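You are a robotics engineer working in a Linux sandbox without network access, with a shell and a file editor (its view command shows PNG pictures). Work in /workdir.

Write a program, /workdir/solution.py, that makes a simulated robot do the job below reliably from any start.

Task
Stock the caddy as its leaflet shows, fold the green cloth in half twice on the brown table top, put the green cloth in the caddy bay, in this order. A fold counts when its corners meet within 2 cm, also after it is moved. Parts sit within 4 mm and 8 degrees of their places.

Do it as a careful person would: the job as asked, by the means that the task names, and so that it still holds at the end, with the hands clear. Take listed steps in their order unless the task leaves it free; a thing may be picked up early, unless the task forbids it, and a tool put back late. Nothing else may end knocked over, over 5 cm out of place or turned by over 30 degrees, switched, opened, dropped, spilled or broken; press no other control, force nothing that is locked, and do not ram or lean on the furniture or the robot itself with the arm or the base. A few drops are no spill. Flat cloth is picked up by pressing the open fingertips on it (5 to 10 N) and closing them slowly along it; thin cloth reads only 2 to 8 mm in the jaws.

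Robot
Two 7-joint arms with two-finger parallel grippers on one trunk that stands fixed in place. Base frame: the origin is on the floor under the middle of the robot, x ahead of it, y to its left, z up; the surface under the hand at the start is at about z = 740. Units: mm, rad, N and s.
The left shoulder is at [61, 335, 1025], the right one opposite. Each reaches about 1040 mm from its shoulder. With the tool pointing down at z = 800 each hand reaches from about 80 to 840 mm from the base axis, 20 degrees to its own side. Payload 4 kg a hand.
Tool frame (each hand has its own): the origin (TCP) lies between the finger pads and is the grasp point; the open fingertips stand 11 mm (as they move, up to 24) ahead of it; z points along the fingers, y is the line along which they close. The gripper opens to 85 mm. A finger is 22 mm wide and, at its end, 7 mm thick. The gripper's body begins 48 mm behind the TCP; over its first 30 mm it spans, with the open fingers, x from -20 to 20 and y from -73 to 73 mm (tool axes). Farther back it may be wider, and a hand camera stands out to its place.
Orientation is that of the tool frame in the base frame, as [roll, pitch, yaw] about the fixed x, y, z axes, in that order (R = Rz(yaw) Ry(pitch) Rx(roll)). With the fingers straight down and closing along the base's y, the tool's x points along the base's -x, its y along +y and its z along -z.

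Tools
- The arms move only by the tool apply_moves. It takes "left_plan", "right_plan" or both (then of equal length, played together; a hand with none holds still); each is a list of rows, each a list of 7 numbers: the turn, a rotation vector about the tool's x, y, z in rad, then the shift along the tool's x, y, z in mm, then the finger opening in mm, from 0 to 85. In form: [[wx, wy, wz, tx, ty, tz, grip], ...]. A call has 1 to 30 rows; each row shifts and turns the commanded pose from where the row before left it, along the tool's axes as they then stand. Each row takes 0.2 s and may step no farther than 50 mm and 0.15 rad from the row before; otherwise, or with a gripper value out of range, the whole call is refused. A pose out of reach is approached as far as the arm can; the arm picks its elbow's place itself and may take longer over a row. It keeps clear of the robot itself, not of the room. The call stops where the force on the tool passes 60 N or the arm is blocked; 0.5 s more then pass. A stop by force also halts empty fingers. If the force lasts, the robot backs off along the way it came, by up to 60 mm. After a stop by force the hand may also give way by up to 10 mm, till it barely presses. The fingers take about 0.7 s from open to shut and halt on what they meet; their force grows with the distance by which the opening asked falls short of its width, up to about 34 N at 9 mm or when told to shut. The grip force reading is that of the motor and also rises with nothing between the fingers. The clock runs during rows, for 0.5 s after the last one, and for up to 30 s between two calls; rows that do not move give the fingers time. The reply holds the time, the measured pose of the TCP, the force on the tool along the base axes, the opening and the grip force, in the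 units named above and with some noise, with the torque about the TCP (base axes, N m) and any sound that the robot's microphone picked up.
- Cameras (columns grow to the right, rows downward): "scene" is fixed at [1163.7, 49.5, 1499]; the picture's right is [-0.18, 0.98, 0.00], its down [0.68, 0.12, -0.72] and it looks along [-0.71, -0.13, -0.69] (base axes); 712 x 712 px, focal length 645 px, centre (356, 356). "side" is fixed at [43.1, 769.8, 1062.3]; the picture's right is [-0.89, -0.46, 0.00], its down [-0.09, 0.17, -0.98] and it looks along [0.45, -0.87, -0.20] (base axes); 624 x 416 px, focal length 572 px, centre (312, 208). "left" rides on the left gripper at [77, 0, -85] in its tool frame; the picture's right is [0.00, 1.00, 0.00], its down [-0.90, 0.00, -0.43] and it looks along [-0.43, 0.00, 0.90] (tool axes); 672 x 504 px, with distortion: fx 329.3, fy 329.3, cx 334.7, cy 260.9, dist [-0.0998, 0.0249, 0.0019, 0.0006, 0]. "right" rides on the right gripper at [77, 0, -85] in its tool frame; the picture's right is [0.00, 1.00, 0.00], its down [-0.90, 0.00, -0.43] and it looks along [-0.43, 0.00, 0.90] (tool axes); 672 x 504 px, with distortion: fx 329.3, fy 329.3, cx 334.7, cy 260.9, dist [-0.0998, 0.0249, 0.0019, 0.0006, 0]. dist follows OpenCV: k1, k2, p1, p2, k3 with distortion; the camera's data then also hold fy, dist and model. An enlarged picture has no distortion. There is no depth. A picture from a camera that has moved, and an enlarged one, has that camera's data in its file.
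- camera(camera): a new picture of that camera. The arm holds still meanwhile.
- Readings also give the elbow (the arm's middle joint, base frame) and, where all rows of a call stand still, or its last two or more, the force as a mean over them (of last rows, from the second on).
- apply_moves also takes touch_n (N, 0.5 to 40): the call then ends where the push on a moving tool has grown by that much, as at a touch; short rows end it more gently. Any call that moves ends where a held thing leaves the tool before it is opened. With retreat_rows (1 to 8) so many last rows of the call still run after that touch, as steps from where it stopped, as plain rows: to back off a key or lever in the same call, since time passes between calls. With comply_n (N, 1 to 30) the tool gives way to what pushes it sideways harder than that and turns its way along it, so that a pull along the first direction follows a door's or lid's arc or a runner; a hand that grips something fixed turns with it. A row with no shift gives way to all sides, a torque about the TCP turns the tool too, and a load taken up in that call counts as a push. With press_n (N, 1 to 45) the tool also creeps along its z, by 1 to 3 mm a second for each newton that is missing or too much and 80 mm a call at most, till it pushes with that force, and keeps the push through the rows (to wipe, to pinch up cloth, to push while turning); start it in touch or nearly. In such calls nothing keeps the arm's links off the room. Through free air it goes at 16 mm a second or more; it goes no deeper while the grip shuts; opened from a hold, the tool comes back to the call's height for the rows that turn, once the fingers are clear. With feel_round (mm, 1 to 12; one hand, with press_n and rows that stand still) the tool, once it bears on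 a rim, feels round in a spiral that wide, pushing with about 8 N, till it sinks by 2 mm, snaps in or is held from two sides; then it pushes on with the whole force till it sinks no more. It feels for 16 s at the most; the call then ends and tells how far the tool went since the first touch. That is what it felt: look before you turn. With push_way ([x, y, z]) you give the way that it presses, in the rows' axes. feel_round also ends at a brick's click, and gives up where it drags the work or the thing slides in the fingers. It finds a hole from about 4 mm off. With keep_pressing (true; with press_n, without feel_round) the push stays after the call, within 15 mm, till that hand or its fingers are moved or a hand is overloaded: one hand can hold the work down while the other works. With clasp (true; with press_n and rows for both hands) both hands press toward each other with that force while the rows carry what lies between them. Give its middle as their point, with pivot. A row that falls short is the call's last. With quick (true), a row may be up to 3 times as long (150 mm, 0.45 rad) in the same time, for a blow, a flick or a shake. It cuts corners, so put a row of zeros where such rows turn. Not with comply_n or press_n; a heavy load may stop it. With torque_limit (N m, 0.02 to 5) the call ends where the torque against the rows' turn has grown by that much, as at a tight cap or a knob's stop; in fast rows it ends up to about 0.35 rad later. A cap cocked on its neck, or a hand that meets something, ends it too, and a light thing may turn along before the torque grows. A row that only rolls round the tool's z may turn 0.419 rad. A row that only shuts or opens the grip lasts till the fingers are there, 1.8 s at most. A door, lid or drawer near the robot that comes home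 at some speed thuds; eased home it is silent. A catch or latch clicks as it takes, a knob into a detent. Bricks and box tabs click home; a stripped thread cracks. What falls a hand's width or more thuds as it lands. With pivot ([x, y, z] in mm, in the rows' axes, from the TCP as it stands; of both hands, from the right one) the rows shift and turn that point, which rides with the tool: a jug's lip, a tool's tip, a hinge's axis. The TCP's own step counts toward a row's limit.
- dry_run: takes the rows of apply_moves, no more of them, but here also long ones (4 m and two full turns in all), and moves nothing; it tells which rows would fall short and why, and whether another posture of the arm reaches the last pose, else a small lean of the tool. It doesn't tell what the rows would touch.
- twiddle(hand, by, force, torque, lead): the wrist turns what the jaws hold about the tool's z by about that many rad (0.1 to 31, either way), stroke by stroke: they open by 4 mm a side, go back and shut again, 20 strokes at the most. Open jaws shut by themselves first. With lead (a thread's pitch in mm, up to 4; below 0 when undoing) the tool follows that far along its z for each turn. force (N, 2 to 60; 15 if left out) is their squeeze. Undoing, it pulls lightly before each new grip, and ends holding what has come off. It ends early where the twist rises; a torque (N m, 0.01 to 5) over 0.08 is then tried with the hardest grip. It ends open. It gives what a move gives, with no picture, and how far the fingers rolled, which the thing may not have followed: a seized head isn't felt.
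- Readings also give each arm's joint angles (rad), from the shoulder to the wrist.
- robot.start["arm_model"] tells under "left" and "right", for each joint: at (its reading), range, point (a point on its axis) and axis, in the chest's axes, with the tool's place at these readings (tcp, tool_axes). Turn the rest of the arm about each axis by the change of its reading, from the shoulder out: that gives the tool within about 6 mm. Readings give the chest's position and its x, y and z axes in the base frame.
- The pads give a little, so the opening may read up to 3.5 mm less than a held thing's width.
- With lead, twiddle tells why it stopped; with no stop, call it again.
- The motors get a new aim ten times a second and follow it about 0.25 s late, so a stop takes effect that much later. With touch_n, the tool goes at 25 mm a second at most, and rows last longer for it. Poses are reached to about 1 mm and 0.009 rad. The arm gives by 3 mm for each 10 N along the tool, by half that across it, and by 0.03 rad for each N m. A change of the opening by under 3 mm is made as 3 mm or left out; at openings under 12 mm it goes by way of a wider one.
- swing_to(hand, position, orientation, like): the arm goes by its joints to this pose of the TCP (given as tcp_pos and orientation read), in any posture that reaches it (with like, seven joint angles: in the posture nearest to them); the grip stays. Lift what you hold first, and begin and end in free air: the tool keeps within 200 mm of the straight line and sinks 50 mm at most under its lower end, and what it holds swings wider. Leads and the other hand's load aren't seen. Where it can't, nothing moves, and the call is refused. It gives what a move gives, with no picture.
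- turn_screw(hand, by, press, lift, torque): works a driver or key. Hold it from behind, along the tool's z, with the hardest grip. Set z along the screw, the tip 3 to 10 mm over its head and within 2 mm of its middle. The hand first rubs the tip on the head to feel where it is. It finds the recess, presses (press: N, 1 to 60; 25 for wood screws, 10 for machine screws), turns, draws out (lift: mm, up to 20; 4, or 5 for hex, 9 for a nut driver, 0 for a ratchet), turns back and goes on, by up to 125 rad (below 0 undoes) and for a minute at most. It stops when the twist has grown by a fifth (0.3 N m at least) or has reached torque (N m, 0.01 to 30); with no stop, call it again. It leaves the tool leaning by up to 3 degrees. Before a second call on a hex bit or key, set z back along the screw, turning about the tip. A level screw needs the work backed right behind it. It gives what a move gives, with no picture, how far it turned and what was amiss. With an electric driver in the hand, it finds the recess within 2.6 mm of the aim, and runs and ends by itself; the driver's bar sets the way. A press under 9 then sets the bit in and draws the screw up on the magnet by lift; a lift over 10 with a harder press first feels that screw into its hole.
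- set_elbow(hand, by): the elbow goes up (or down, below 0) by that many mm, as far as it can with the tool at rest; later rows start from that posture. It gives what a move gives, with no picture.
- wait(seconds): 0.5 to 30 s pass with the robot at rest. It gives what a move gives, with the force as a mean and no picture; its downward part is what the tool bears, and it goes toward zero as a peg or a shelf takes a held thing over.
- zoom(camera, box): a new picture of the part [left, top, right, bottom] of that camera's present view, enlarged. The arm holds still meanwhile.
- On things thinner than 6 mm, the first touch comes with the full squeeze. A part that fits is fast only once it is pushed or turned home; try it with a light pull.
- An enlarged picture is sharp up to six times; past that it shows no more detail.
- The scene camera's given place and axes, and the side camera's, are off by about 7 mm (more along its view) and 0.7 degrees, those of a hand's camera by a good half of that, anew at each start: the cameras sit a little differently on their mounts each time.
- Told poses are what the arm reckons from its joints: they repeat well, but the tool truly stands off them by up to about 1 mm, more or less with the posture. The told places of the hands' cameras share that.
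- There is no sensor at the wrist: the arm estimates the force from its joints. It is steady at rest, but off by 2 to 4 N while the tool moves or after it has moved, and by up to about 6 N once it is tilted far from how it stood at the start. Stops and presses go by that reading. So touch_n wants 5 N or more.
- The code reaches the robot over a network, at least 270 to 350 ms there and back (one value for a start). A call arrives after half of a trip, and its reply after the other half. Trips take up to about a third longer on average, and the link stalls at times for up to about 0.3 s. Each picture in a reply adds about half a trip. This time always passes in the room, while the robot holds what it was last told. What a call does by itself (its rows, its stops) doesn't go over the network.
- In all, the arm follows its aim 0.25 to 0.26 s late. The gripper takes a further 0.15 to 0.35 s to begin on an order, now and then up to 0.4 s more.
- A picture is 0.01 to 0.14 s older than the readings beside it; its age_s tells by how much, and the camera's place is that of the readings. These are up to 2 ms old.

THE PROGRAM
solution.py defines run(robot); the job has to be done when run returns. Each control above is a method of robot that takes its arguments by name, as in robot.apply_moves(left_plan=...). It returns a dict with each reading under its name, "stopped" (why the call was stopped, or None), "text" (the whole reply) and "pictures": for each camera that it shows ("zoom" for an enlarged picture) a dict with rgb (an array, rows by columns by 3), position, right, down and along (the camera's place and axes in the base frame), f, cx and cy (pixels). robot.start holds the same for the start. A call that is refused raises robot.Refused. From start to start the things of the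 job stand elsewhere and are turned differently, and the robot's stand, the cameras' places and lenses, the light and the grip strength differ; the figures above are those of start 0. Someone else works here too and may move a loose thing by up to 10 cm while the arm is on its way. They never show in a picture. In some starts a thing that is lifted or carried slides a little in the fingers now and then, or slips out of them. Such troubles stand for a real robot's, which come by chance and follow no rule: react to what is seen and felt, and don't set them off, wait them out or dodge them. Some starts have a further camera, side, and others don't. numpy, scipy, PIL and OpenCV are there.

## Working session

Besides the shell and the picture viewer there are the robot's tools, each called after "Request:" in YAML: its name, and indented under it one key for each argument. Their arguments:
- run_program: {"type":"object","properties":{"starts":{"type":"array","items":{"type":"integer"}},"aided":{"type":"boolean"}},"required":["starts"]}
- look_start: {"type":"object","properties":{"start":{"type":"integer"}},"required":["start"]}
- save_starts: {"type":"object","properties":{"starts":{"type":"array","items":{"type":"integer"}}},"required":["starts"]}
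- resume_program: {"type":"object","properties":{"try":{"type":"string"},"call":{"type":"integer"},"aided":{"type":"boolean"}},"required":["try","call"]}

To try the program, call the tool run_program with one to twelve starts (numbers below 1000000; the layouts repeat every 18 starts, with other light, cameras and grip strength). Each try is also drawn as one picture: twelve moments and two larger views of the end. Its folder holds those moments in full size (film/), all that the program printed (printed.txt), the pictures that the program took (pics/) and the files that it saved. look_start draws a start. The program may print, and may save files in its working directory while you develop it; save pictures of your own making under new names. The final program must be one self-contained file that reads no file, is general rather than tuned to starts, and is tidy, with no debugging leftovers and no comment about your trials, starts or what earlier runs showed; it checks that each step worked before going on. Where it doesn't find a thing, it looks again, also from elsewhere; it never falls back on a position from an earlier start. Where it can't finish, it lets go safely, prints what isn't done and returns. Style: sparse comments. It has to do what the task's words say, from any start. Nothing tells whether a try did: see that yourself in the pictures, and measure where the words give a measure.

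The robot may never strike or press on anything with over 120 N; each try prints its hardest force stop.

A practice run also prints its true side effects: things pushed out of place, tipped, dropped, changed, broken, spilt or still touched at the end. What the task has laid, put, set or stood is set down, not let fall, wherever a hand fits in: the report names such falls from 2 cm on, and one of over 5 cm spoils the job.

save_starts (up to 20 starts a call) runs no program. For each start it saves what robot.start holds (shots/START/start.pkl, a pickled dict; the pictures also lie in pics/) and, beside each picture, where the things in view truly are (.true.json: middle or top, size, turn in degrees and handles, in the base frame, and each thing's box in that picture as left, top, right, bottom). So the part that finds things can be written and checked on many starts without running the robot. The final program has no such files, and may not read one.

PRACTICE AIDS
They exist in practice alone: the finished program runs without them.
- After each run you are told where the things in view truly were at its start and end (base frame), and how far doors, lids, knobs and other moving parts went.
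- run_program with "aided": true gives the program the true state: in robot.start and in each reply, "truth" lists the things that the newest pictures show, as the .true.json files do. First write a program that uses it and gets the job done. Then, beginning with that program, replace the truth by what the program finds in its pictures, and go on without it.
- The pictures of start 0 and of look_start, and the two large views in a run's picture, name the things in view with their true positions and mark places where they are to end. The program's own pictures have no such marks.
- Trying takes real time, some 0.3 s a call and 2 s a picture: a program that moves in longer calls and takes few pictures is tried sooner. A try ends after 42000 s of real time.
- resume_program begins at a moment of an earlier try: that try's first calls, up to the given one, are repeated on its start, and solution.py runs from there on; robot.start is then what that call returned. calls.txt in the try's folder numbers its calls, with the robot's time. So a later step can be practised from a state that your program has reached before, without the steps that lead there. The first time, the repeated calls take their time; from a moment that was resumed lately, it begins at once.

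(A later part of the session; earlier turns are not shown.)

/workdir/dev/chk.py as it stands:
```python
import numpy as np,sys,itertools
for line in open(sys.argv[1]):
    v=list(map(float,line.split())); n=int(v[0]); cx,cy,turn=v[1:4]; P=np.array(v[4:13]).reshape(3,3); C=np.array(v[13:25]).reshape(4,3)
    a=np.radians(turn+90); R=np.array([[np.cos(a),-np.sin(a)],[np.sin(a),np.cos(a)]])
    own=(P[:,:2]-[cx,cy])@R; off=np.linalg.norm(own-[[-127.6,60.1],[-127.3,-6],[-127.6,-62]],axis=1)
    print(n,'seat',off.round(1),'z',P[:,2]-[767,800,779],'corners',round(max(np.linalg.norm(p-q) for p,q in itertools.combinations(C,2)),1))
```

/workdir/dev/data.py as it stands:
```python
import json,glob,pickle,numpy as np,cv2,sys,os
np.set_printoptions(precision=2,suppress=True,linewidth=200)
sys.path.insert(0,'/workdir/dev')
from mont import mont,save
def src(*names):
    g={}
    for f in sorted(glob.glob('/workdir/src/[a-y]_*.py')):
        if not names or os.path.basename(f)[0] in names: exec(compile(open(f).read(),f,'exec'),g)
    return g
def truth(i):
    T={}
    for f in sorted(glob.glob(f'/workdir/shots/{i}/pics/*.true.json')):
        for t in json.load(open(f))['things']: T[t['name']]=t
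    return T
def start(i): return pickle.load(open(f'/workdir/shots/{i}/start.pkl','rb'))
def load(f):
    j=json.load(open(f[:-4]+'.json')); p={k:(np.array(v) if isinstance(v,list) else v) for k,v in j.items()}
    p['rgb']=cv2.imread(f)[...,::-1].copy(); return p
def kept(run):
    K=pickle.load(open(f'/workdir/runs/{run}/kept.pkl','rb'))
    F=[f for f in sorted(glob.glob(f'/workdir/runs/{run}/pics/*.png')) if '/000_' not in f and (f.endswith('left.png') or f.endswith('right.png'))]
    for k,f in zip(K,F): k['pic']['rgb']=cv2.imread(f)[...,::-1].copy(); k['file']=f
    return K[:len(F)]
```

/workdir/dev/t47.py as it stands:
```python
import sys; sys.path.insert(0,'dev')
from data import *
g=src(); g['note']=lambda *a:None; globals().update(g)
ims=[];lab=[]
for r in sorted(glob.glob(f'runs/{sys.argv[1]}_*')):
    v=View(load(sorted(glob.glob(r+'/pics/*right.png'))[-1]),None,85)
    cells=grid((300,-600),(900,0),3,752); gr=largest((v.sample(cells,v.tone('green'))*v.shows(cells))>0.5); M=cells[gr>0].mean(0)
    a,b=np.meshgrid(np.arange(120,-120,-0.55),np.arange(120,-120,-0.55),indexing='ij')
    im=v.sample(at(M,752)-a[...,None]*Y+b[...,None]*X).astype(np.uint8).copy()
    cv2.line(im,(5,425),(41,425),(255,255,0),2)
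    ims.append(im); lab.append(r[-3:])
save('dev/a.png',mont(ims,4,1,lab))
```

Request:
run_program:
  starts: [414,415,416,417,418,419,420,421,422,426,427,428]

```text
start 414: the program ran to its end; ended at 307 s after 133 calls; force stops 0; side effects: none; picture: runs/045_start414/film.png
truly, at the start (base frame, mm): blue caddy middle [570.0, -308.0, 773.0], turned -90.0 degrees; filler tub middle [717.0, -26.0, 761.0], turned 116.0 degrees; roller sleeve middle [703.0, -115.0, 778.0], turned -26.0 degrees; stain bottle middle [401.0, -156.0, 773.0], turned 150.0 degrees; green cloth middle [547.0, 122.0, 741.0], its own corners [[386.0, -67.0, 741.0], [691.0, -67.0, 741.0], [699.0, 298.0, 741.0], [394.0, 298.0, 741.0]], 100% lying open; brown table top top [680.0, 225.0, 740.0], turned -90.0 degrees; caddy bay top [605.0, -308.0, 746.0], turned -90.0 degrees; leaflet middle [870.0, -93.0, 873.0], turned -91.0 degrees; white mailer right inner wall middle [490.0, 387.0, 741.0], turned to 0.0 degrees (shut 90.0, open 0.0)
truly, at the end (base frame, mm): blue caddy middle [570.0, -308.0, 773.0], turned -90.0 degrees; filler tub middle [443.0, -249.0, 767.0], turned -72.0 degrees; roller sleeve middle [443.0, -316.0, 800.0], turned -101.0 degrees; stain bottle middle [443.0, -372.0, 779.0], turned 170.0 degrees; green cloth middle [623.0, -318.0, 757.0], its own corners [[684.0, -229.0, 750.0], [679.0, -236.0, 752.0], [686.0, -234.0, 747.0], [681.0, -235.0, 749.0]], 22% lying open; brown table top top [680.0, 225.0, 740.0], turned -90.0 degrees; caddy bay top [605.0, -308.0, 746.0], turned -90.0 degrees; white mailer right front ear middle [405.0, 460.0, 741.0], turned to -0.0 degrees (shut 90.0, open 0.0); white mailer front wall middle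 [404.0, 570.0, 741.0], turned to 0.0 degrees (shut 90.0, open 0.0); white mailer right outer wall middle [490.0, 452.0, 741.0], turned to -0.0 degrees (shut 90.0, open 0.0); white mailer right wall top middle [490.0, 419.0, 741.0], turned to 0.0 degrees (shut 90.0, open 0.0); white mailer right inner wall middle [490.0, 387.0, 741.0], turned to 0.0 degrees (shut 90.0, open 0.0); white mailer right back ear middle [574.0, 460.0, 741.0], turned to 0.0 degrees (shut 90.0, open 0.0); white mailer right lid wing middle [661.0, 472.0, 741.0], turned to 0.0 degrees (shut 90.0, open 0.0)
truly, parts that move: white mailer right inner wall turns from 90 (shut) to 0 (open) degrees: 0 at the start, 0 to 0 on the way, 0 at the end; white mailer right front ear turns from 90 (shut) to 0 (open) degrees: -0 at the start, -0 to -0 on the way, -0 at the end; white mailer right outer wall turns from 90 (shut) to 0 (open) degrees: -0 at the start, -0 to -0 on the way, -0 at the end; white mailer right wall top turns from 90 (shut) to 0 (open) degrees: 0 at the start, 0 to 0 on the way, 0 at the end; white mailer right back ear turns from 90 (shut) to 0 (open) degrees: 0 at the start, 0 to 0 on the way, 0 at the end; white mailer back wall turns from 90 (shut) to 0 (open) degrees: -0 at the start, -0 to -0 on the way, -0 at the end; white mailer right lid wing turns from 90 (shut) to 0 (open) degrees: 0 at the start, 0 to 0 on the way, 0 at the end; white mailer lid turns from 90 (shut) to 0 (open) degrees: -0 at the start, -0 to -0 on the way, -0 at the end

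start 415: the program ran to its end; ended at 323 s after 143 calls; force stops 0; side effects: none; picture: runs/045_start415/film.png
truly, at the start (base frame, mm): blue caddy middle [617.0, -214.0, 773.0], turned -86.0 degrees; filler tub middle [536.0, -36.0, 761.0], turned -29.0 degrees; roller sleeve middle [692.0, -16.0, 778.0], turned 94.0 degrees; stain bottle middle [608.0, -17.0, 773.0], turned 150.0 degrees; green cloth middle [673.0, 227.0, 742.0], its own corners [[555.0, 15.0, 741.0], [810.0, 69.0, 741.0], [796.0, 417.0, 742.0], [495.0, 374.0, 741.0]], 99% lying open; brown table top top [780.0, 325.0, 740.0], turned -90.0 degrees; caddy bay top [652.0, -211.0, 746.0], turned -86.0 degrees
truly, at the end (base frame, mm): blue caddy middle [617.0, -213.0, 773.0], turned -86.0 degrees; filler tub middle [487.0, -162.0, 767.0], turned -78.0 degrees; roller sleeve middle [491.0, -229.0, 800.0], turned 68.0 degrees; stain bottle middle [495.0, -285.0, 779.0], turned -146.0 degrees; green cloth middle [655.0, -214.0, 754.0], its own corners [[734.0, -134.0, 750.0], [723.0, -141.0, 752.0], [726.0, -128.0, 747.0], [724.0, -128.0, 749.0]], 24% lying open; brown table top top [780.0, 325.0, 740.0], turned -90.0 degrees; white mailer right front ear middle [505.0, 560.0, 741.0], turned to -0.0 degrees (shut 90.0, open 0.0); white mailer right inner wall middle [590.0, 487.0, 741.0], turned to 0.0 degrees (shut 90.0, open 0.0); white mailer right wall top middle [590.0, 519.0, 741.0], turned to 0.0 degrees (shut 90.0, open 0.0); white mailer right outer wall middle [590.0, 552.0, 741.0], turned to -0.0 degrees (shut 90.0, open 0.0); white mailer front wall middle [504.0, 670.0, 741.0], turned to 0.0 degrees (shut 90.0, open 0.0); white mailer middle [590.0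, 670.0, 741.0], turned -90.0 degrees; white mailer right back ear middle [675.0, 560.0, 741.0], turned to 0.0 degrees (shut 90.0, open 0.0); white mailer left front ear middle [505.0, 780.0, 741.0], turned to -0.0 degrees (shut 90.0, open 0.0); white mailer back wall middle [676.0, 670.0, 741.0], turned to -0.0 degrees (shut 90.0, open 0.0)
truly, parts that move: white mailer right front ear turns from 90 (shut) to 0 (open) degrees: -0 at the start, -0 to -0 on the way, -0 at the end; white mailer right inner wall turns from 90 (shut) to 0 (open) degrees: 0 at the start, 0 to 0 on the way, 0 at the end; white mailer right wall top turns from 90 (shut) to 0 (open) degrees: 0 at the start, 0 to 0 on the way, 0 at the end; white mailer right outer wall turns from 90 (shut) to 0 (open) degrees: -0 at the start, -0 to -0 on the way, -0 at the end; white mailer front wall turns from 90 (shut) to 0 (open) degrees: 0 at the start, 0 to 0 on the way, 0 at the end; white mailer right back ear turns from 90 (shut) to 0 (open) degrees: 0 at the start, 0 to 0 on the way, 0 at the end; white mailer left front ear turns from 90 (shut) to 0 (open) degrees: -0 at the start, -0 to -0 on the way, -0 at the end; white mailer back wall turns from 90 (shut) to 0 (open) degrees: -0 at the start, -0 to -0 on the way, -0 at the end

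start 416: the program ran to its end; ended at 309 s after 132 calls; force stops 0; side effects: none; picture: runs/045_start416/film.png
truly, at the start (base frame, mm): blue caddy middle [559.0, -338.0, 773.0], turned 87.0 degrees; filler tub middle [486.0, -115.0, 761.0], turned -24.0 degrees; roller sleeve middle [725.0, -141.0, 778.0], turned 81.0 degrees; stain bottle middle [561.0, -146.0, 773.0], turned -150.0 degrees; green cloth middle [531.0, 128.0, 741.0], its own corners [[332.0, -22.0, 741.0], [630.0, -87.0, 741.0], [716.0, 267.0, 741.0], [418.0, 332.0, 741.0]], 100% lying open; brown table top top [680.0, 225.0, 740.0], turned -90.0 degrees; caddy bay top [524.0, -336.0, 746.0], turned 87.0 degrees
truly, at the end (base frame, mm): blue caddy middle [559.0, -338.0, 773.0], turned 87.0 degrees; filler tub middle [684.0, -405.0, 767.0], turned 93.0 degrees; roller sleeve middle [687.0, -338.0, 800.0], turned 138.0 degrees; stain bottle middle [689.0, -283.0, 779.0], turned 101.0 degrees; green cloth middle [533.0, -343.0, 755.0], its own corners [[615.0, -261.0, 748.0], [605.0, -268.0, 752.0], [611.0, -264.0, 747.0], [604.0, -264.0, 748.0]], 25% lying open; caddy bay top [524.0, -335.0, 746.0], turned 87.0 degrees; white mailer right front ear middle [405.0, 460.0, 741.0], turned to -0.0 degrees (shut 90.0, open 0.0); white mailer front wall middle [404.0, 570.0, 741.0], turned to 0.0 degrees (shut 90.0, open 0.0); white mailer right outer wall middle [490.0, 452.0, 741.0], turned to -0.0 degrees (shut 90.0, open 0.0); white mailer right wall top middle [490.0, 419.0, 741.0], turned to 0.0 degrees (shut 90.0, open 0.0); white mailer middle [490.0, 570.0, 741.0], turned -90.0 degrees; white mailer right inner wall middle [490.0, 387.0, 741.0], turned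 to 0.0 degrees (shut 90.0, open 0.0); white mailer right back ear middle [574.0, 460.0, 741.0], turned to 0.0 degrees (shut 90.0, open 0.0); white mailer left front ear middle [405.0, 680.0, 741.0], turned to -0.0 degrees (shut 90.0, open 0.0); white mailer back wall middle [576.0, 570.0, 741.0], turned to -0.0 degrees (shut 90.0, open 0.0); white mailer left outer wall middle [490.0, 688.0, 741.0], turned to -0.0 degrees (shut 90.0, open 0.0)
truly, parts that move: white mailer right front ear turns from 90 (shut) to 0 (open) degrees: -0 at the start, -0 to -0 on the way, -0 at the end; white mailer front wall turns from 90 (shut) to 0 (open) degrees: 0 at the start, 0 to 0 on the way, 0 at the end; white mailer right outer wall turns from 90 (shut) to 0 (open) degrees: -0 at the start, -0 to -0 on the way, -0 at the end; white mailer right wall top turns from 90 (shut) to 0 (open) degrees: 0 at the start, 0 to 0 on the way, 0 at the end; white mailer right inner wall turns from 90 (shut) to 0 (open) degrees: 0 at the start, 0 to 0 on the way, 0 at the end; white mailer right back ear turns from 90 (shut) to 0 (open) degrees: 0 at the start, 0 to 0 on the way, 0 at the end; white mailer left front ear turns from 90 (shut) to 0 (open) degrees: -0 at the start, -0 to -0 on the way, -0 at the end; white mailer back wall turns from 90 (shut) to 0 (open) degrees: -0 at the start, -0 to -0 on the way, -0 at the end

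start 417: the program ran to its end; ended at 307 s after 131 calls; force stops 0; side effects: none; picture: runs/045_start417/film.png
truly, at the start (base frame, mm): blue caddy middle [586.0, -272.0, 773.0], turned 98.0 degrees; filler tub middle [480.0, -80.0, 761.0], turned -70.0 degrees; roller sleeve middle [788.0, -63.0, 778.0], turned -115.0 degrees; stain bottle middle [580.0, -102.0, 773.0], turned 115.0 degrees; green cloth middle [553.0, 152.0, 741.0], its own corners [[400.0, -44.0, 741.0], [705.0, -31.0, 741.0], [697.0, 334.0, 741.0], [393.0, 321.0, 741.0]], 100% lying open; brown table top top [730.0, 275.0, 740.0], turned -90.0 degrees; caddy bay top [551.0, -277.0, 746.0], turned 98.0 degrees
truly, at the end (base frame, mm): blue caddy middle [586.0, -272.0, 773.0], turned 98.0 degrees; filler tub middle [719.0, -315.0, 767.0], turned 44.0 degrees; roller sleeve middle [710.0, -248.0, 800.0], turned 164.0 degrees; stain bottle middle [704.0, -192.0, 779.0], turned 2.0 degrees; green cloth middle [563.0, -282.0, 756.0], its own corners [[620.0, -184.0, 750.0], [616.0, -193.0, 752.0], [618.0, -192.0, 747.0], [611.0, -194.0, 748.0]], 23% lying open; brown table top top [730.0, 275.0, 740.0], turned -90.0 degrees; caddy bay top [551.0, -277.0, 746.0], turned 98.0 degrees; white mailer right front ear middle [455.0, 510.0, 741.0], turned to -0.0 degrees (shut 90.0, open 0.0); white mailer front wall middle [454.0, 620.0, 741.0], turned to 0.0 degrees (shut 90.0, open 0.0); white mailer right wall top middle [540.0, 469.0, 741.0], turned to 0.0 degrees (shut 90.0, open 0.0); white mailer right outer wall middle [540.0, 502.0, 741.0], turned to -0.0 degrees (shut 90.0, open 0.0); white mailer right inner wall middle [540.0, 437.0, 741.0], turned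 to 0.0 degrees (shut 90.0, open 0.0); white mailer middle [540.0, 620.0, 741.0], turned -90.0 degrees; white mailer right back ear middle [625.0, 510.0, 741.0], turned to 0.0 degrees (shut 90.0, open 0.0); white mailer left front ear middle [455.0, 730.0, 741.0], turned to -0.0 degrees (shut 90.0, open 0.0); white mailer back wall middle [626.0, 620.0, 741.0], turned to -0.0 degrees (shut 90.0, open 0.0)
truly, parts that move: white mailer right front ear turns from 90 (shut) to 0 (open) degrees: -0 at the start, -0 to -0 on the way, -0 at the end; white mailer front wall turns from 90 (shut) to 0 (open) degrees: 0 at the start, 0 to 0 on the way, 0 at the end; white mailer right wall top turns from 90 (shut) to 0 (open) degrees: 0 at the start, 0 to 0 on the way, 0 at the end; white mailer right outer wall turns from 90 (shut) to 0 (open) degrees: -0 at the start, -0 to -0 on the way, -0 at the end; white mailer right inner wall turns from 90 (shut) to 0 (open) degrees: 0 at the start, 0 to 0 on the way, 0 at the end; white mailer right back ear turns from 90 (shut) to 0 (open) degrees: 0 at the start, 0 to 0 on the way, 0 at the end; white mailer back wall turns from 90 (shut) to 0 (open) degrees: -0 at the start, -0 to -0 on the way, -0 at the end; white mailer right lid wing turns from 90 (shut) to 0 (open) degrees: 0 at the start, 0 to 0 on the way, 0 at the end

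start 418: the program ran to its end; ended at 300 s after 133 calls; force stops 0; side effects: none; picture: runs/045_start418/film.png
truly, at the start (base frame, mm): blue caddy middle [513.0, -364.0, 773.0], turned -91.0 degrees; filler tub middle [706.0, -126.0, 761.0], turned 80.0 degrees; roller sleeve middle [653.0, -205.0, 778.0], turned -27.0 degrees; stain bottle middle [496.0, -171.0, 773.0], turned 81.0 degrees; green cloth middle [586.0, 98.0, 741.0], its own corners [[415.0, -83.0, 741.0], [719.0, -98.0, 741.0], [746.0, 266.0, 741.0], [441.0, 281.0, 741.0]], 100% lying open; brown table top top [680.0, 175.0, 740.0], turned -90.0 degrees; caddy bay top [548.0, -365.0, 746.0], turned -91.0 degrees; white mailer right inner wall middle [490.0, 337.0, 741.0], turned to 0.0 degrees (shut 90.0, open 0.0); white mailer right wall top middle [490.0, 369.0, 741.0], turned to 0.0 degrees (shut 90.0, open 0.0); leaflet middle [877.0, -108.0, 873.0], turned -96.0 degrees; white mailer right outer wall middle [490.0, 402.0, 741.0], turned to -0.0 degrees (shut 90.0, open 0.0); white mailer right back ear middle [575.0, 410.0, 741.0], turned to 0.0 degrees (shut 90.0, open 0.0)
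truly, at the end (base frame, mm): blue caddy middle [513.0, -364.0, 773.0], turned -91.0 degrees; filler tub middle [385.0, -303.0, 767.0], turned -93.0 degrees; roller sleeve middle [385.0, -369.0, 800.0], turned -163.0 degrees; stain bottle middle [384.0, -424.0, 779.0], turned 132.0 degrees; green cloth middle [556.0, -370.0, 756.0], its own corners [[638.0, -293.0, 748.0], [629.0, -300.0, 751.0], [631.0, -290.0, 747.0], [626.0, -291.0, 749.0]], 25% lying open; brown table top top [680.0, 175.0, 740.0], turned -90.0 degrees; caddy bay top [548.0, -365.0, 746.0], turned -91.0 degrees; white mailer front wall middle [404.0, 520.0, 741.0], turned to 0.0 degrees (shut 90.0, open 0.0); white mailer right front ear middle [405.0, 410.0, 741.0], turned to -0.0 degrees (shut 90.0, open 0.0); white mailer middle [490.0, 520.0, 741.0], turned -90.0 degrees; white mailer right outer wall middle [490.0, 402.0, 741.0], turned to -0.0 degrees (shut 90.0, open 0.0); white mailer left front ear middle [405.0, 630.0, 741.0], turned to -0.0 degrees (shut 90.0, open 0.0); white mailer right wall top middle [490.0, 369.0, 741.0], turned to 0.0 degrees (shut 90.0, open 0.0); white mailer right inner wall middle [490.0, 337.0, 741.0], turned to 0.0 degrees (shut 90.0, open 0.0); white mailer left outer wall middle [490.0, 638.0, 741.0], turned to -0.0 degrees (shut 90.0, open 0.0); white mailer back wall middle [576.0, 520.0, 741.0], turned to -0.0 degrees (shut 90.0, open 0.0)
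truly, parts that move: white mailer right inner wall turns from 90 (shut) to 0 (open) degrees: 0 at the start, 0 to 0 on the way, 0 at the end; white mailer right wall top turns from 90 (shut) to 0 (open) degrees: 0 at the start, 0 to 0 on the way, 0 at the end; white mailer right outer wall turns from 90 (shut) to 0 (open) degrees: -0 at the start, -0 to -0 on the way, -0 at the end; white mailer right back ear turns from 90 (shut) to 0 (open) degrees: 0 at the start, 0 to 0 on the way, 0 at the end; white mailer front wall turns from 90 (shut) to 0 (open) degrees: 0 at the start, 0 to 0 on the way, 0 at the end; white mailer right front ear turns from 90 (shut) to 0 (open) degrees: -0 at the start, -0 to -0 on the way, -0 at the end; white mailer back wall turns from 90 (shut) to 0 (open) degrees: -0 at the start, -0 to -0 on the way, -0 at the end; white mailer left back ear turns from 90 (shut) to 0 (open) degrees: 0 at the start, 0 to 0 on the way, 0 at the end

start 419: the program ran to its end; ended at 287 s after 131 calls; force stops 0; side effects: none; picture: runs/045_start419/film.png
truly, at the start (base frame, mm): blue caddy middle [610.0, -221.0, 773.0], turned -94.0 degrees; filler tub middle [632.0, -48.0, 761.0], turned -83.0 degrees; roller sleeve middle [514.0, -35.0, 778.0], turned -174.0 degrees; stain bottle middle [711.0, -20.0, 773.0], turned -94.0 degrees; green cloth middle [573.0, 241.0, 741.0], its own corners [[412.0, 51.0, 741.0], [717.0, 53.0, 741.0], [723.0, 418.0, 741.0], [418.0, 415.0, 741.0]], 100% lying open; brown table top top [730.0, 325.0, 740.0], turned -90.0 degrees; caddy bay top [645.0, -223.0, 746.0], turned -94.0 degrees; leaflet middle [905.0, 70.0, 873.0], turned -91.0 degrees; white mailer right inner wall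 middle [540.0, 487.0, 741.0], turned to 0.0 degrees (shut 90.0, open 0.0)
truly, at the end (base frame, mm): blue caddy middle [610.0, -221.0, 773.0], turned -94.0 degrees; filler tub middle [486.0, -153.0, 767.0], turned -139.0 degrees; roller sleeve middle [482.0, -218.0, 800.0], turned 175.0 degrees; stain bottle middle [478.0, -274.0, 779.0], turned -38.0 degrees; green cloth middle [654.0, -228.0, 755.0], its own corners [[730.0, -145.0, 748.0], [725.0, -152.0, 751.0], [725.0, -145.0, 747.0], [718.0, -146.0, 749.0]], 25% lying open; brown table top top [730.0, 325.0, 740.0], turned -90.0 degrees; caddy bay top [645.0, -223.0, 746.0], turned -94.0 degrees; white mailer right front ear middle [455.0, 560.0, 741.0], turned to -0.0 degrees (shut 90.0, open 0.0); white mailer right inner wall middle [540.0, 487.0, 741.0], turned to 0.0 degrees (shut 90.0, open 0.0); white mailer right wall top middle [540.0, 519.0, 741.0], turned to 0.0 degrees (shut 90.0, open 0.0); white mailer right outer wall middle [540.0, 552.0, 741.0], turned to -0.0 degrees (shut 90.0, open 0.0); white mailer front wall middle [454.0, 670.0, 741.0], turned to 0.0 degrees (shut 90.0, open 0.0); white mailer middle [540.0, 670.0, 741.0], turned -90.0 degrees; white mailer right back ear middle [625.0, 560.0, 741.0], turned to 0.0 degrees (shut 90.0, open 0.0); white mailer left front ear middle [455.0, 780.0, 741.0], turned to -0.0 degrees (shut 90.0, open 0.0); white mailer back wall middle [626.0, 670.0, 741.0], turned to -0.0 degrees (shut 90.0, open 0.0)
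truly, parts that move: white mailer right inner wall turns from 90 (shut) to 0 (open) degrees: 0 at the start, 0 to 0 on the way, 0 at the end; white mailer right front ear turns from 90 (shut) to 0 (open) degrees: -0 at the start, -0 to -0 on the way, -0 at the end; white mailer right wall top turns from 90 (shut) to 0 (open) degrees: 0 at the start, 0 to 0 on the way, 0 at the end; white mailer right outer wall turns from 90 (shut) to 0 (open) degrees: -0 at the start, -0 to -0 on the way, -0 at the end; white mailer front wall turns from 90 (shut) to 0 (open) degrees: 0 at the start, 0 to 0 on the way, 0 at the end; white mailer right back ear turns from 90 (shut) to 0 (open) degrees: 0 at the start, 0 to 0 on the way, 0 at the end; white mailer left front ear turns from 90 (shut) to 0 (open) degrees: -0 at the start, -0 to -0 on the way, -0 at the end; white mailer back wall turns from 90 (shut) to 0 (open) degrees: -0 at the start, -0 to -0 on the way, -0 at the end

start 420: the program ran to its end; ended at 315 s after 131 calls; force stops 0; side effects: none; picture: runs/045_start420/film.png
truly, at the start (base frame, mm): blue caddy middle [521.0, -358.0, 773.0], turned -84.0 degrees; filler tub middle [379.0, -185.0, 761.0], turned -3.0 degrees; roller sleeve middle [668.0, -192.0, 778.0], turned 33.0 degrees; stain bottle middle [540.0, -196.0, 773.0], turned -97.0 degrees; green cloth middle [526.0, 93.0, 741.0], its own corners [[371.0, -101.0, 741.0], [676.0, -91.0, 741.0], [672.0, 274.0, 741.0], [367.0, 264.0, 741.0]], 100% lying open; brown table top top [680.0, 175.0, 740.0], turned -90.0 degrees; caddy bay top [556.0, -354.0, 746.0], turned -84.0 degrees; white mailer right inner wall middle [490.0, 337.0, 741.0], turned to 0.0 degrees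 (shut 90.0, open 0.0)
truly, at the end (base frame, mm): blue caddy middle [521.0, -358.0, 773.0], turned -83.0 degrees; filler tub middle [388.0, -312.0, 767.0], turned -26.0 degrees; roller sleeve middle [395.0, -379.0, 800.0], turned -109.0 degrees; stain bottle middle [401.0, -435.0, 779.0], turned -17.0 degrees; green cloth middle [563.0, -359.0, 755.0], its own corners [[635.0, -269.0, 750.0], [625.0, -277.0, 752.0], [633.0, -272.0, 747.0], [627.0, -272.0, 749.0]], 25% lying open; brown table top top [680.0, 175.0, 740.0], turned -90.0 degrees; caddy bay top [556.0, -354.0, 746.0], turned -83.0 degrees; white mailer front wall middle [404.0, 520.0, 741.0], turned to 0.0 degrees (shut 90.0, open 0.0); white mailer right front ear middle [405.0, 410.0, 741.0], turned to -0.0 degrees (shut 90.0, open 0.0); white mailer middle [490.0, 520.0, 741.0], turned -90.0 degrees; white mailer right outer wall middle [490.0, 402.0, 741.0], turned to -0.0 degrees (shut 90.0, open 0.0); white mailer left front ear middle [405.0, 630.0, 741.0], turned to -0.0 degrees (shut 90.0, open 0.0); white mailer right wall top middle [490.0, 369.0, 741.0], turned to 0.0 degrees (shut 90.0, open 0.0); white mailer right inner wall middle [490.0, 337.0, 741.0], turned to 0.0 degrees (shut 90.0, open 0.0); white mailer left outer wall middle [490.0, 638.0, 741.0], turned to -0.0 degrees (shut 90.0, open 0.0); white mailer back wall middle [576.0, 520.0, 741.0], turned to -0.0 degrees (shut 90.0, open 0.0)
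truly, parts that move: white mailer right inner wall turns from 90 (shut) to 0 (open) degrees: 0 at the start, 0 to 0 on the way, 0 at the end; white mailer front wall turns from 90 (shut) to 0 (open) degrees: 0 at the start, 0 to 0 on the way, 0 at the end; white mailer right front ear turns from 90 (shut) to 0 (open) degrees: -0 at the start, -0 to -0 on the way, -0 at the end; white mailer right outer wall turns from 90 (shut) to 0 (open) degrees: -0 at the start, -0 to -0 on the way, -0 at the end; white mailer left front ear turns from 90 (shut) to 0 (open) degrees: -0 at the start, -0 to -0 on the way, -0 at the end; white mailer right wall top turns from 90 (shut) to 0 (open) degrees: 0 at the start, 0 to 0 on the way, 0 at the end; white mailer left outer wall turns from 90 (shut) to 0 (open) degrees: -0 at the start, -0 to -0 on the way, -0 at the end; white mailer back wall turns from 90 (shut) to 0 (open) degrees: -0 at the start, -0 to -0 on the way, -0 at the end

start 421: the program ran to its end; ended at 568 s after 262 calls; force stops 0; side effects: none; picture: runs/045_start421/film.png
truly, at the start (base frame, mm): blue caddy middle [538.0, -224.0, 773.0], turned -89.0 degrees; filler tub middle [614.0, -35.0, 761.0], turned -85.0 degrees; roller sleeve middle [734.0, -25.0, 778.0], turned 23.0 degrees; stain bottle middle [514.0, -86.0, 773.0], turned -84.0 degrees; green cloth middle [544.0, 197.0, 741.0], its own corners [[389.0, 3.0, 741.0], [694.0, 13.0, 741.0], [690.0, 377.0, 741.0], [386.0, 368.0, 741.0]], 100% lying open; brown table top top [680.0, 325.0, 740.0], turned -90.0 degrees; caddy bay top [573.0, -223.0, 746.0], turned -89.0 degrees
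truly, at the end (base frame, mm): blue caddy middle [547.0, -217.0, 773.0], turned -89.0 degrees; filler tub middle [418.0, -159.0, 767.0], turned 6.0 degrees; roller sleeve middle [419.0, -225.0, 800.0], turned -86.0 degrees; stain bottle middle [422.0, -282.0, 779.0], turned -105.0 degrees; green cloth middle [592.0, -219.0, 754.0], its own corners [[669.0, -137.0, 749.0], [660.0, -142.0, 752.0], [665.0, -132.0, 747.0], [661.0, -134.0, 749.0]], 27% lying open; brown table top top [680.0, 325.0, 740.0], turned -90.0 degrees; caddy bay top [582.0, -216.0, 746.0], turned -89.0 degrees; white mailer right front ear middle [405.0, 560.0, 741.0], turned to -0.0 degrees (shut 90.0, open 0.0); white mailer right inner wall middle [490.0, 487.0, 741.0], turned to 0.0 degrees (shut 90.0, open 0.0); white mailer right wall top middle [490.0, 519.0, 741.0], turned to 0.0 degrees (shut 90.0, open 0.0); white mailer right outer wall middle [490.0, 552.0, 741.0], turned to -0.0 degrees (shut 90.0, open 0.0); white mailer front wall middle [404.0, 670.0, 741.0], turned to 0.0 degrees (shut 90.0, open 0.0); white mailer right back ear middle [574.0, 560.0, 741.0], turned to 0.0 degrees (shut 90.0, open 0.0); white mailer middle [490.0, 670.0, 741.0], turned -90.0 degrees; white mailer back wall middle [576.0, 670.0, 741.0], turned to -0.0 degrees (shut 90.0, open 0.0); white mailer right lid wing middle [661.0, 572.0, 741.0], turned to 0.0 degrees (shut 90.0, open 0.0)
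truly, parts that move: white mailer right front ear turns from 90 (shut) to 0 (open) degrees: -0 at the start, -0 to -0 on the way, -0 at the end; white mailer right inner wall turns from 90 (shut) to 0 (open) degrees: 0 at the start, 0 to 0 on the way, 0 at the end; white mailer right wall top turns from 90 (shut) to 0 (open) degrees: 0 at the start, 0 to 0 on the way, 0 at the end; white mailer right outer wall turns from 90 (shut) to 0 (open) degrees: -0 at the start, -0 to -0 on the way, -0 at the end; white mailer front wall turns from 90 (shut) to 0 (open) degrees: 0 at the start, 0 to 0 on the way, 0 at the end; white mailer right back ear turns from 90 (shut) to 0 (open) degrees: 0 at the start, 0 to 0 on the way, 0 at the end; white mailer back wall turns from 90 (shut) to 0 (open) degrees: -0 at the start, -0 to -0 on the way, -0 at the end; white mailer right lid wing turns from 90 (shut) to 0 (open) degrees: 0 at the start, 0 to 0 on the way, 0 at the end

start 422: the program ran to its end; ended at 319 s after 147 calls; force stops 0; side effects: none; picture: runs/045_start422/film.png
truly, at the start (base frame, mm): blue caddy middle [556.0, -333.0, 773.0], turned -90.0 degrees; filler tub middle [455.0, -171.0, 761.0], turned -71.0 degrees; roller sleeve middle [569.0, -161.0, 778.0], turned -18.0 degrees; stain bottle middle [690.0, -115.0, 773.0], turned -45.0 degrees; green cloth middle [534.0, 130.0, 741.0], its own corners [[397.0, -77.0, 741.0], [700.0, -40.0, 741.0], [664.0, 323.0, 741.0], [361.0, 286.0, 741.0]], 100% lying open; brown table top top [680.0, 225.0, 740.0], turned -90.0 degrees; caddy bay top [591.0, -334.0, 746.0], turned -90.0 degrees
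truly, at the end (base frame, mm): blue caddy middle [556.0, -334.0, 773.0], turned -90.0 degrees; filler tub middle [429.0, -274.0, 767.0], turned 175.0 degrees; roller sleeve middle [428.0, -340.0, 800.0], turned -33.0 degrees; stain bottle middle [429.0, -396.0, 779.0], turned -45.0 degrees; green cloth middle [604.0, -333.0, 756.0], its own corners [[676.0, -247.0, 749.0], [668.0, -255.0, 752.0], [672.0, -243.0, 747.0], [666.0, -244.0, 749.0]], 25% lying open; brown table top top [680.0, 225.0, 740.0], turned -90.0 degrees; caddy bay top [591.0, -334.0, 746.0], turned -90.0 degrees; white mailer right front ear middle [405.0, 460.0, 741.0], turned to -0.0 degrees (shut 90.0, open 0.0); white mailer front wall middle [404.0, 570.0, 741.0], turned to 0.0 degrees (shut 90.0, open 0.0); white mailer right outer wall middle [490.0, 452.0, 741.0], turned to -0.0 degrees (shut 90.0, open 0.0); white mailer right wall top middle [490.0, 419.0, 741.0], turned to 0.0 degrees (shut 90.0, open 0.0); white mailer middle [490.0, 570.0, 741.0], turned -90.0 degrees; white mailer right inner wall middle [490.0, 387.0, 741.0], turned to 0.0 degrees (shut 90.0, open 0.0); white mailer right back ear middle [575.0, 460.0, 741.0], turned to 0.0 degrees (shut 90.0, open 0.0); white mailer left front ear middle [405.0, 680.0, 741.0], turned to -0.0 degrees (shut 90.0, open 0.0); white mailer back wall middle [576.0, 570.0, 741.0], turned to -0.0 degrees (shut 90.0, open 0.0)
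truly, parts that move: white mailer right front ear turns from 90 (shut) to 0 (open) degrees: -0 at the start, -0 to -0 on the way, -0 at the end; white mailer front wall turns from 90 (shut) to 0 (open) degrees: 0 at the start, 0 to 0 on the way, 0 at the end; white mailer right outer wall turns from 90 (shut) to 0 (open) degrees: -0 at the start, -0 to -0 on the way, -0 at the end; white mailer right wall top turns from 90 (shut) to 0 (open) degrees: 0 at the start, 0 to 0 on the way, 0 at the end; white mailer right inner wall turns from 90 (shut) to 0 (open) degrees: 0 at the start, 0 to 0 on the way, 0 at the end; white mailer right back ear turns from 90 (shut) to 0 (open) degrees: 0 at the start, 0 to 0 on the way, 0 at the end; white mailer left front ear turns from 90 (shut) to 0 (open) degrees: -0 at the start, -0 to -0 on the way, -0 at the end; white mailer back wall turns from 90 (shut) to 0 (open) degrees: -0 at the start, -0 to -0 on the way, -0 at the end

start 426: the program ran to its end; ended at 289 s after 131 calls; force stops 0; side effects: none; picture: runs/045_start426/film.png
truly, at the start (base frame, mm): blue caddy middle [587.0, -319.0, 773.0], turned -94.0 degrees; filler tub middle [425.0, -130.0, 761.0], turned 13.0 degrees; roller sleeve middle [685.0, -116.0, 778.0], turned 152.0 degrees; stain bottle middle [605.0, -159.0, 773.0], turned -123.0 degrees; green cloth middle [539.0, 150.0, 741.0], its own corners [[426.0, -71.0, 741.0], [722.0, 0.0, 741.0], [646.0, 356.0, 741.0], [349.0, 286.0, 741.0]], 100% lying open; brown table top top [680.0, 225.0, 740.0], turned -90.0 degrees; caddy bay top [622.0, -321.0, 746.0], turned -94.0 degrees; white mailer right inner wall middle [490.0, 387.0, 741.0], turned to 0.0 degrees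 (shut 90.0, open 0.0); white mailer right wall top middle [490.0, 419.0, 741.0], turned to 0.0 degrees (shut 90.0, open 0.0); white mailer right outer wall middle [490.0, 452.0, 741.0], turned to -0.0 degrees (shut 90.0, open 0.0); white mailer right back ear middle [574.0, 460.0, 741.0], turned to 0.0 degrees (shut 90.0, open 0.0)
truly, at the end (base frame, mm): blue caddy middle [587.0, -319.0, 773.0], turned -94.0 degrees; filler tub middle [465.0, -251.0, 767.0], turned -43.0 degrees; roller sleeve middle [459.0, -316.0, 800.0], turned 135.0 degrees; stain bottle middle [456.0, -372.0, 779.0], turned -51.0 degrees; green cloth middle [634.0, -324.0, 756.0], its own corners [[715.0, -246.0, 747.0], [707.0, -257.0, 752.0], [705.0, -244.0, 747.0], [700.0, -245.0, 749.0]], 23% lying open; brown table top top [680.0, 225.0, 740.0], turned -90.0 degrees; caddy bay top [622.0, -321.0, 746.0], turned -94.0 degrees; white mailer right front ear middle [405.0, 460.0, 741.0], turned to -0.0 degrees (shut 90.0, open 0.0); white mailer front wall middle [404.0, 570.0, 741.0], turned to 0.0 degrees (shut 90.0, open 0.0); white mailer right outer wall middle [490.0, 452.0, 741.0], turned to -0.0 degrees (shut 90.0, open 0.0); white mailer right wall top middle [490.0, 419.0, 741.0], turned to 0.0 degrees (shut 90.0, open 0.0); white mailer middle [490.0, 570.0, 741.0], turned -90.0 degrees; white mailer right inner wall middle [490.0, 387.0, 741.0], turned to 0.0 degrees (shut 90.0, open 0.0); white mailer right back ear middle [574.0, 460.0, 741.0], turned to 0.0 degrees (shut 90.0, open 0.0); white mailer left front ear middle [405.0, 680.0, 741.0], turned to -0.0 degrees (shut 90.0, open 0.0); white mailer back wall middle [576.0, 570.0, 741.0], turned to -0.0 degrees (shut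 90.0, open 0.0)
truly, parts that move: white mailer right inner wall turns from 90 (shut) to 0 (open) degrees: 0 at the start, 0 to 0 on the way, 0 at the end; white mailer right wall top turns from 90 (shut) to 0 (open) degrees: 0 at the start, 0 to 0 on the way, 0 at the end; white mailer right outer wall turns from 90 (shut) to 0 (open) degrees: -0 at the start, -0 to -0 on the way, -0 at the end; white mailer right back ear turns from 90 (shut) to 0 (open) degrees: 0 at the start, 0 to 0 on the way, 0 at the end; white mailer right front ear turns from 90 (shut) to 0 (open) degrees: -0 at the start, -0 to -0 on the way, -0 at the end; white mailer front wall turns from 90 (shut) to 0 (open) degrees: 0 at the start, 0 to 0 on the way, 0 at the end; white mailer left front ear turns from 90 (shut) to 0 (open) degrees: -0 at the start, -0 to -0 on the way, -0 at the end; white mailer back wall turns from 90 (shut) to 0 (open) degrees: -0 at the start, -0 to -0 on the way, -0 at the end

start 427: the program ran to its end; ended at 304 s after 131 calls; force stops 0; side effects: none; picture: runs/045_start427/film.png
truly, at the start (base frame, mm): blue caddy middle [600.0, -366.0, 773.0], turned -93.0 degrees; filler tub middle [566.0, -213.0, 761.0], turned -97.0 degrees; roller sleeve middle [642.0, -174.0, 778.0], turned 138.0 degrees; stain bottle middle [476.0, -198.0, 773.0], turned 135.0 degrees; green cloth middle [586.0, 109.0, 741.0], its own corners [[454.0, -101.0, 741.0], [756.0, -57.0, 741.0], [711.0, 305.0, 741.0], [409.0, 261.0, 741.0]], 100% lying open; brown table top top [730.0, 175.0, 740.0], turned -90.0 degrees; caddy bay top [635.0, -368.0, 746.0], turned -93.0 degrees
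truly, at the end (base frame, mm): blue caddy middle [600.0, -366.0, 773.0], turned -93.0 degrees; filler tub middle [477.0, -299.0, 767.0], turned 163.0 degrees; roller sleeve middle [473.0, -365.0, 800.0], turned 120.0 degrees; stain bottle middle [470.0, -422.0, 779.0], turned -154.0 degrees; green cloth middle [641.0, -373.0, 755.0], its own corners [[726.0, -297.0, 748.0], [718.0, -304.0, 752.0], [719.0, -297.0, 747.0], [715.0, -297.0, 749.0]], 25% lying open; brown table top top [730.0, 175.0, 740.0], turned -90.0 degrees; caddy bay top [635.0, -368.0, 746.0], turned -93.0 degrees; white mailer front wall middle [454.0, 520.0, 741.0], turned to 0.0 degrees (shut 90.0, open 0.0); white mailer right front ear middle [455.0, 410.0, 741.0], turned to -0.0 degrees (shut 90.0, open 0.0); white mailer middle [540.0, 520.0, 741.0], turned -90.0 degrees; white mailer right outer wall middle [540.0, 402.0, 741.0], turned to -0.0 degrees (shut 90.0, open 0.0); white mailer right wall top middle [540.0, 369.0, 741.0], turned to 0.0 degrees (shut 90.0, open 0.0); white mailer right inner wall middle [540.0, 337.0, 741.0], turned to 0.0 degrees (shut 90.0, open 0.0); white mailer left outer wall middle [540.0, 638.0, 741.0], turned to -0.0 degrees (shut 90.0, open 0.0); white mailer back wall middle [626.0, 520.0, 741.0], turned to -0.0 degrees (shut 90.0, open 0.0); white mailer right back ear middle [625.0, 410.0, 741.0], turned to 0.0 degrees (shut 90.0, open 0.0)
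truly, parts that move: white mailer front wall turns from 90 (shut) to 0 (open) degrees: 0 at the start, 0 to 0 on the way, 0 at the end; white mailer right front ear turns from 90 (shut) to 0 (open) degrees: -0 at the start, -0 to -0 on the way, -0 at the end; white mailer right outer wall turns from 90 (shut) to 0 (open) degrees: -0 at the start, -0 to -0 on the way, -0 at the end; white mailer right wall top turns from 90 (shut) to 0 (open) degrees: 0 at the start, 0 to 0 on the way, 0 at the end; white mailer right inner wall turns from 90 (shut) to 0 (open) degrees: 0 at the start, 0 to 0 on the way, 0 at the end; white mailer left outer wall turns from 90 (shut) to 0 (open) degrees: -0 at the start, -0 to -0 on the way, -0 at the end; white mailer back wall turns from 90 (shut) to 0 (open) degrees: -0 at the start, -0 to -0 on the way, -0 at the end; white mailer right back ear turns from 90 (shut) to 0 (open) degrees: 0 at the start, 0 to 0 on the way, 0 at the end

start 428: the program ran to its end; ended at 306 s after 131 calls; force stops 0; side effects: none; picture: runs/045_start428/film.png
truly, at the start (base frame, mm): blue caddy middle [668.0, -265.0, 773.0], turned -90.0 degrees; filler tub middle [498.0, -110.0, 761.0], turned -163.0 degrees; roller sleeve middle [829.0, -106.0, 778.0], turned -6.0 degrees; stain bottle middle [622.0, -122.0, 773.0], turned 12.0 degrees; green cloth middle [609.0, 202.0, 741.0], its own corners [[465.0, 0.0, 741.0], [769.0, 27.0, 741.0], [745.0, 391.0, 741.0], [441.0, 364.0, 741.0]], 100% lying open; brown table top top [780.0, 275.0, 740.0], turned -90.0 degrees; caddy bay top [703.0, -266.0, 746.0], turned -90.0 degrees
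truly, at the end (base frame, mm): blue caddy middle [668.0, -266.0, 773.0], turned -90.0 degrees; filler tub middle [540.0, -205.0, 767.0], turned 113.0 degrees; roller sleeve middle [540.0, -272.0, 800.0], turned -22.0 degrees; stain bottle middle [540.0, -327.0, 779.0], turned 27.0 degrees; green cloth middle [717.0, -277.0, 756.0], its own corners [[790.0, -191.0, 747.0], [782.0, -195.0, 752.0], [781.0, -196.0, 747.0], [775.0, -197.0, 749.0]], 23% lying open; brown table top top [780.0, 275.0, 740.0], turned -90.0 degrees; caddy bay top [703.0, -266.0, 746.0], turned -90.0 degrees; white mailer right front ear middle [505.0, 510.0, 741.0], turned to -0.0 degrees (shut 90.0, open 0.0); white mailer front wall middle [504.0, 620.0, 741.0], turned to 0.0 degrees (shut 90.0, open 0.0); white mailer right wall top middle [590.0, 469.0, 741.0], turned to 0.0 degrees (shut 90.0, open 0.0); white mailer right outer wall middle [590.0, 502.0, 741.0], turned to -0.0 degrees (shut 90.0, open 0.0); white mailer right inner wall middle [590.0, 437.0, 741.0], turned to 0.0 degrees (shut 90.0, open 0.0); white mailer middle [590.0, 620.0, 741.0], turned -90.0 degrees; white mailer left front ear middle [505.0, 730.0, 741.0], turned to -0.0 degrees (shut 90.0, open 0.0); white mailer right back ear middle [674.0, 510.0, 741.0], turned to 0.0 degrees (shut 90.0, open 0.0); white mailer back wall middle [676.0, 620.0, 741.0], turned to -0.0 degrees (shut 90.0, open 0.0)
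truly, parts that move: white mailer right front ear turns from 90 (shut) to 0 (open) degrees: -0 at the start, -0 to -0 on the way, -0 at the end; white mailer front wall turns from 90 (shut) to 0 (open) degrees: 0 at the start, 0 to 0 on the way, 0 at the end; white mailer right wall top turns from 90 (shut) to 0 (open) degrees: 0 at the start, 0 to 0 on the way, 0 at the end; white mailer right outer wall turns from 90 (shut) to 0 (open) degrees: -0 at the start, -0 to -0 on the way, -0 at the end; white mailer right inner wall turns from 90 (shut) to 0 (open) degrees: 0 at the start, 0 to 0 on the way, 0 at the end; white mailer left front ear turns from 90 (shut) to 0 (open) degrees: -0 at the start, -0 to -0 on the way, -0 at the end; white mailer right back ear turns from 90 (shut) to 0 (open) degrees: 0 at the start, 0 to 0 on the way, 0 at the end; white mailer back wall turns from 90 (shut) to 0 (open) degrees: -0 at the start, -0 to -0 on the way, -0 at the end
```

```bash
cd /workdir; cat > dev/r045.txt <<'E'
414 570 -308 -90 443 -249 767 443 -316 800 443 -372 779 684 -229 750 679 -236 752 686 -234 747 681 -235 749
415 617 -213 -86 487 -162 767 491 -229 800 495 -285 779 734 -134 750 723 -141 752 726 -128 747 724 -128 749
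416 559 -338 87 684 -405 767 687 -338 800 689 -283 779 615 -261 748 605 -268 752 611 -264 747 604 -264 748
417 586 -272 98 719 -315 767 710 -248 800 704 -192 779 620 -184 750 616 -193 752 618 -192 747 611 -194 748
418 513 -364 -91 385 -303 767 385 -369 800 384 -424 779 638 -293 748 629 -300 751 631 -290 747 626 -291 749
419 610 -221 -94 486 -153 767 482 -218 800 478 -274 779 730 -145 748 725 -152 751 725 -145 747 718 -146 749
420 521 -358 -83 388 -312 767 395 -379 800 401 -435 779 635 -269 750 625 -277 752 633 -272 747 627 -272 749
421 547 -217 -89 418 -159 767 419 -225 800 422 -282 779 669 -137 749 660 -142 752 665 -132 747 661 -134 749
422 556 -334 -90 429 -274 767 428 -340 800 429 -396 779 676 -247 749 668 -255 752 672 -243 747 666 -244 749
426 587 -319 -94 465 -251 767 459 -316 800 456 -372 779 715 -246 747 707 -257 752 705 -244 747 700 -245 749
427 600 -366 -93 477 -299 767 473 -365 800 470 -422 779 726 -297 748 718 -304 752 719 -297 747 715 -297 749
428 668 -266 -90 540 -205 767 540 -272 800 540 -327 779 790 -191 747 782 -195 752 781 -196 747 775 -197 749
E
python3 dev/chk.py dev/r045.txt; cat runs/045_*/printed.txt; python3 dev/t47.py 045; python3 -c "
import cv2; a=cv2.imread('/workdir/dev/a.png'); cv2.imwrite('/workdir/dev/a.png',cv2.resize(a,None,fx=.75,fy=.75,interpolation=cv2.INTER_AREA))"
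```

```text
414 seat [1.3 2.  2.1] z [0. 0. 0.] corners 8.8
415 seat [1.5 1.3 1.6] z [0. 0. 0.] corners 14.2
416 seat [0.8 0.9 0.7] z [0. 0. 0.] corners 12.8
417 seat [2.1 1.3 0.9] z [0. 0. 0.] corners 13.6
418 seat [2.  1.4 0.4] z [0. 0. 0.] corners 12.2
419 seat [1.2 0.6 0.4] z [0. 0. 0.] corners 12.1
420 seat [2.1 0.6 0.9] z [0. 0. 0.] corners 13.0
421 seat [0.4 0.9 1.7] z [0. 0. 0.] corners 12.2
422 seat [0.6 0.7 0.6] z [0. 0. 0.] corners 13.6
426 seat [1.4 0.6 0.6] z [0. 0. 0.] corners 15.2
427 seat [1.3 0.5 1. ] z [0. 0. 0.] corners 11.4
428 seat [1.  0.7 1.1] z [0. 0. 0.] corners 16.3
```

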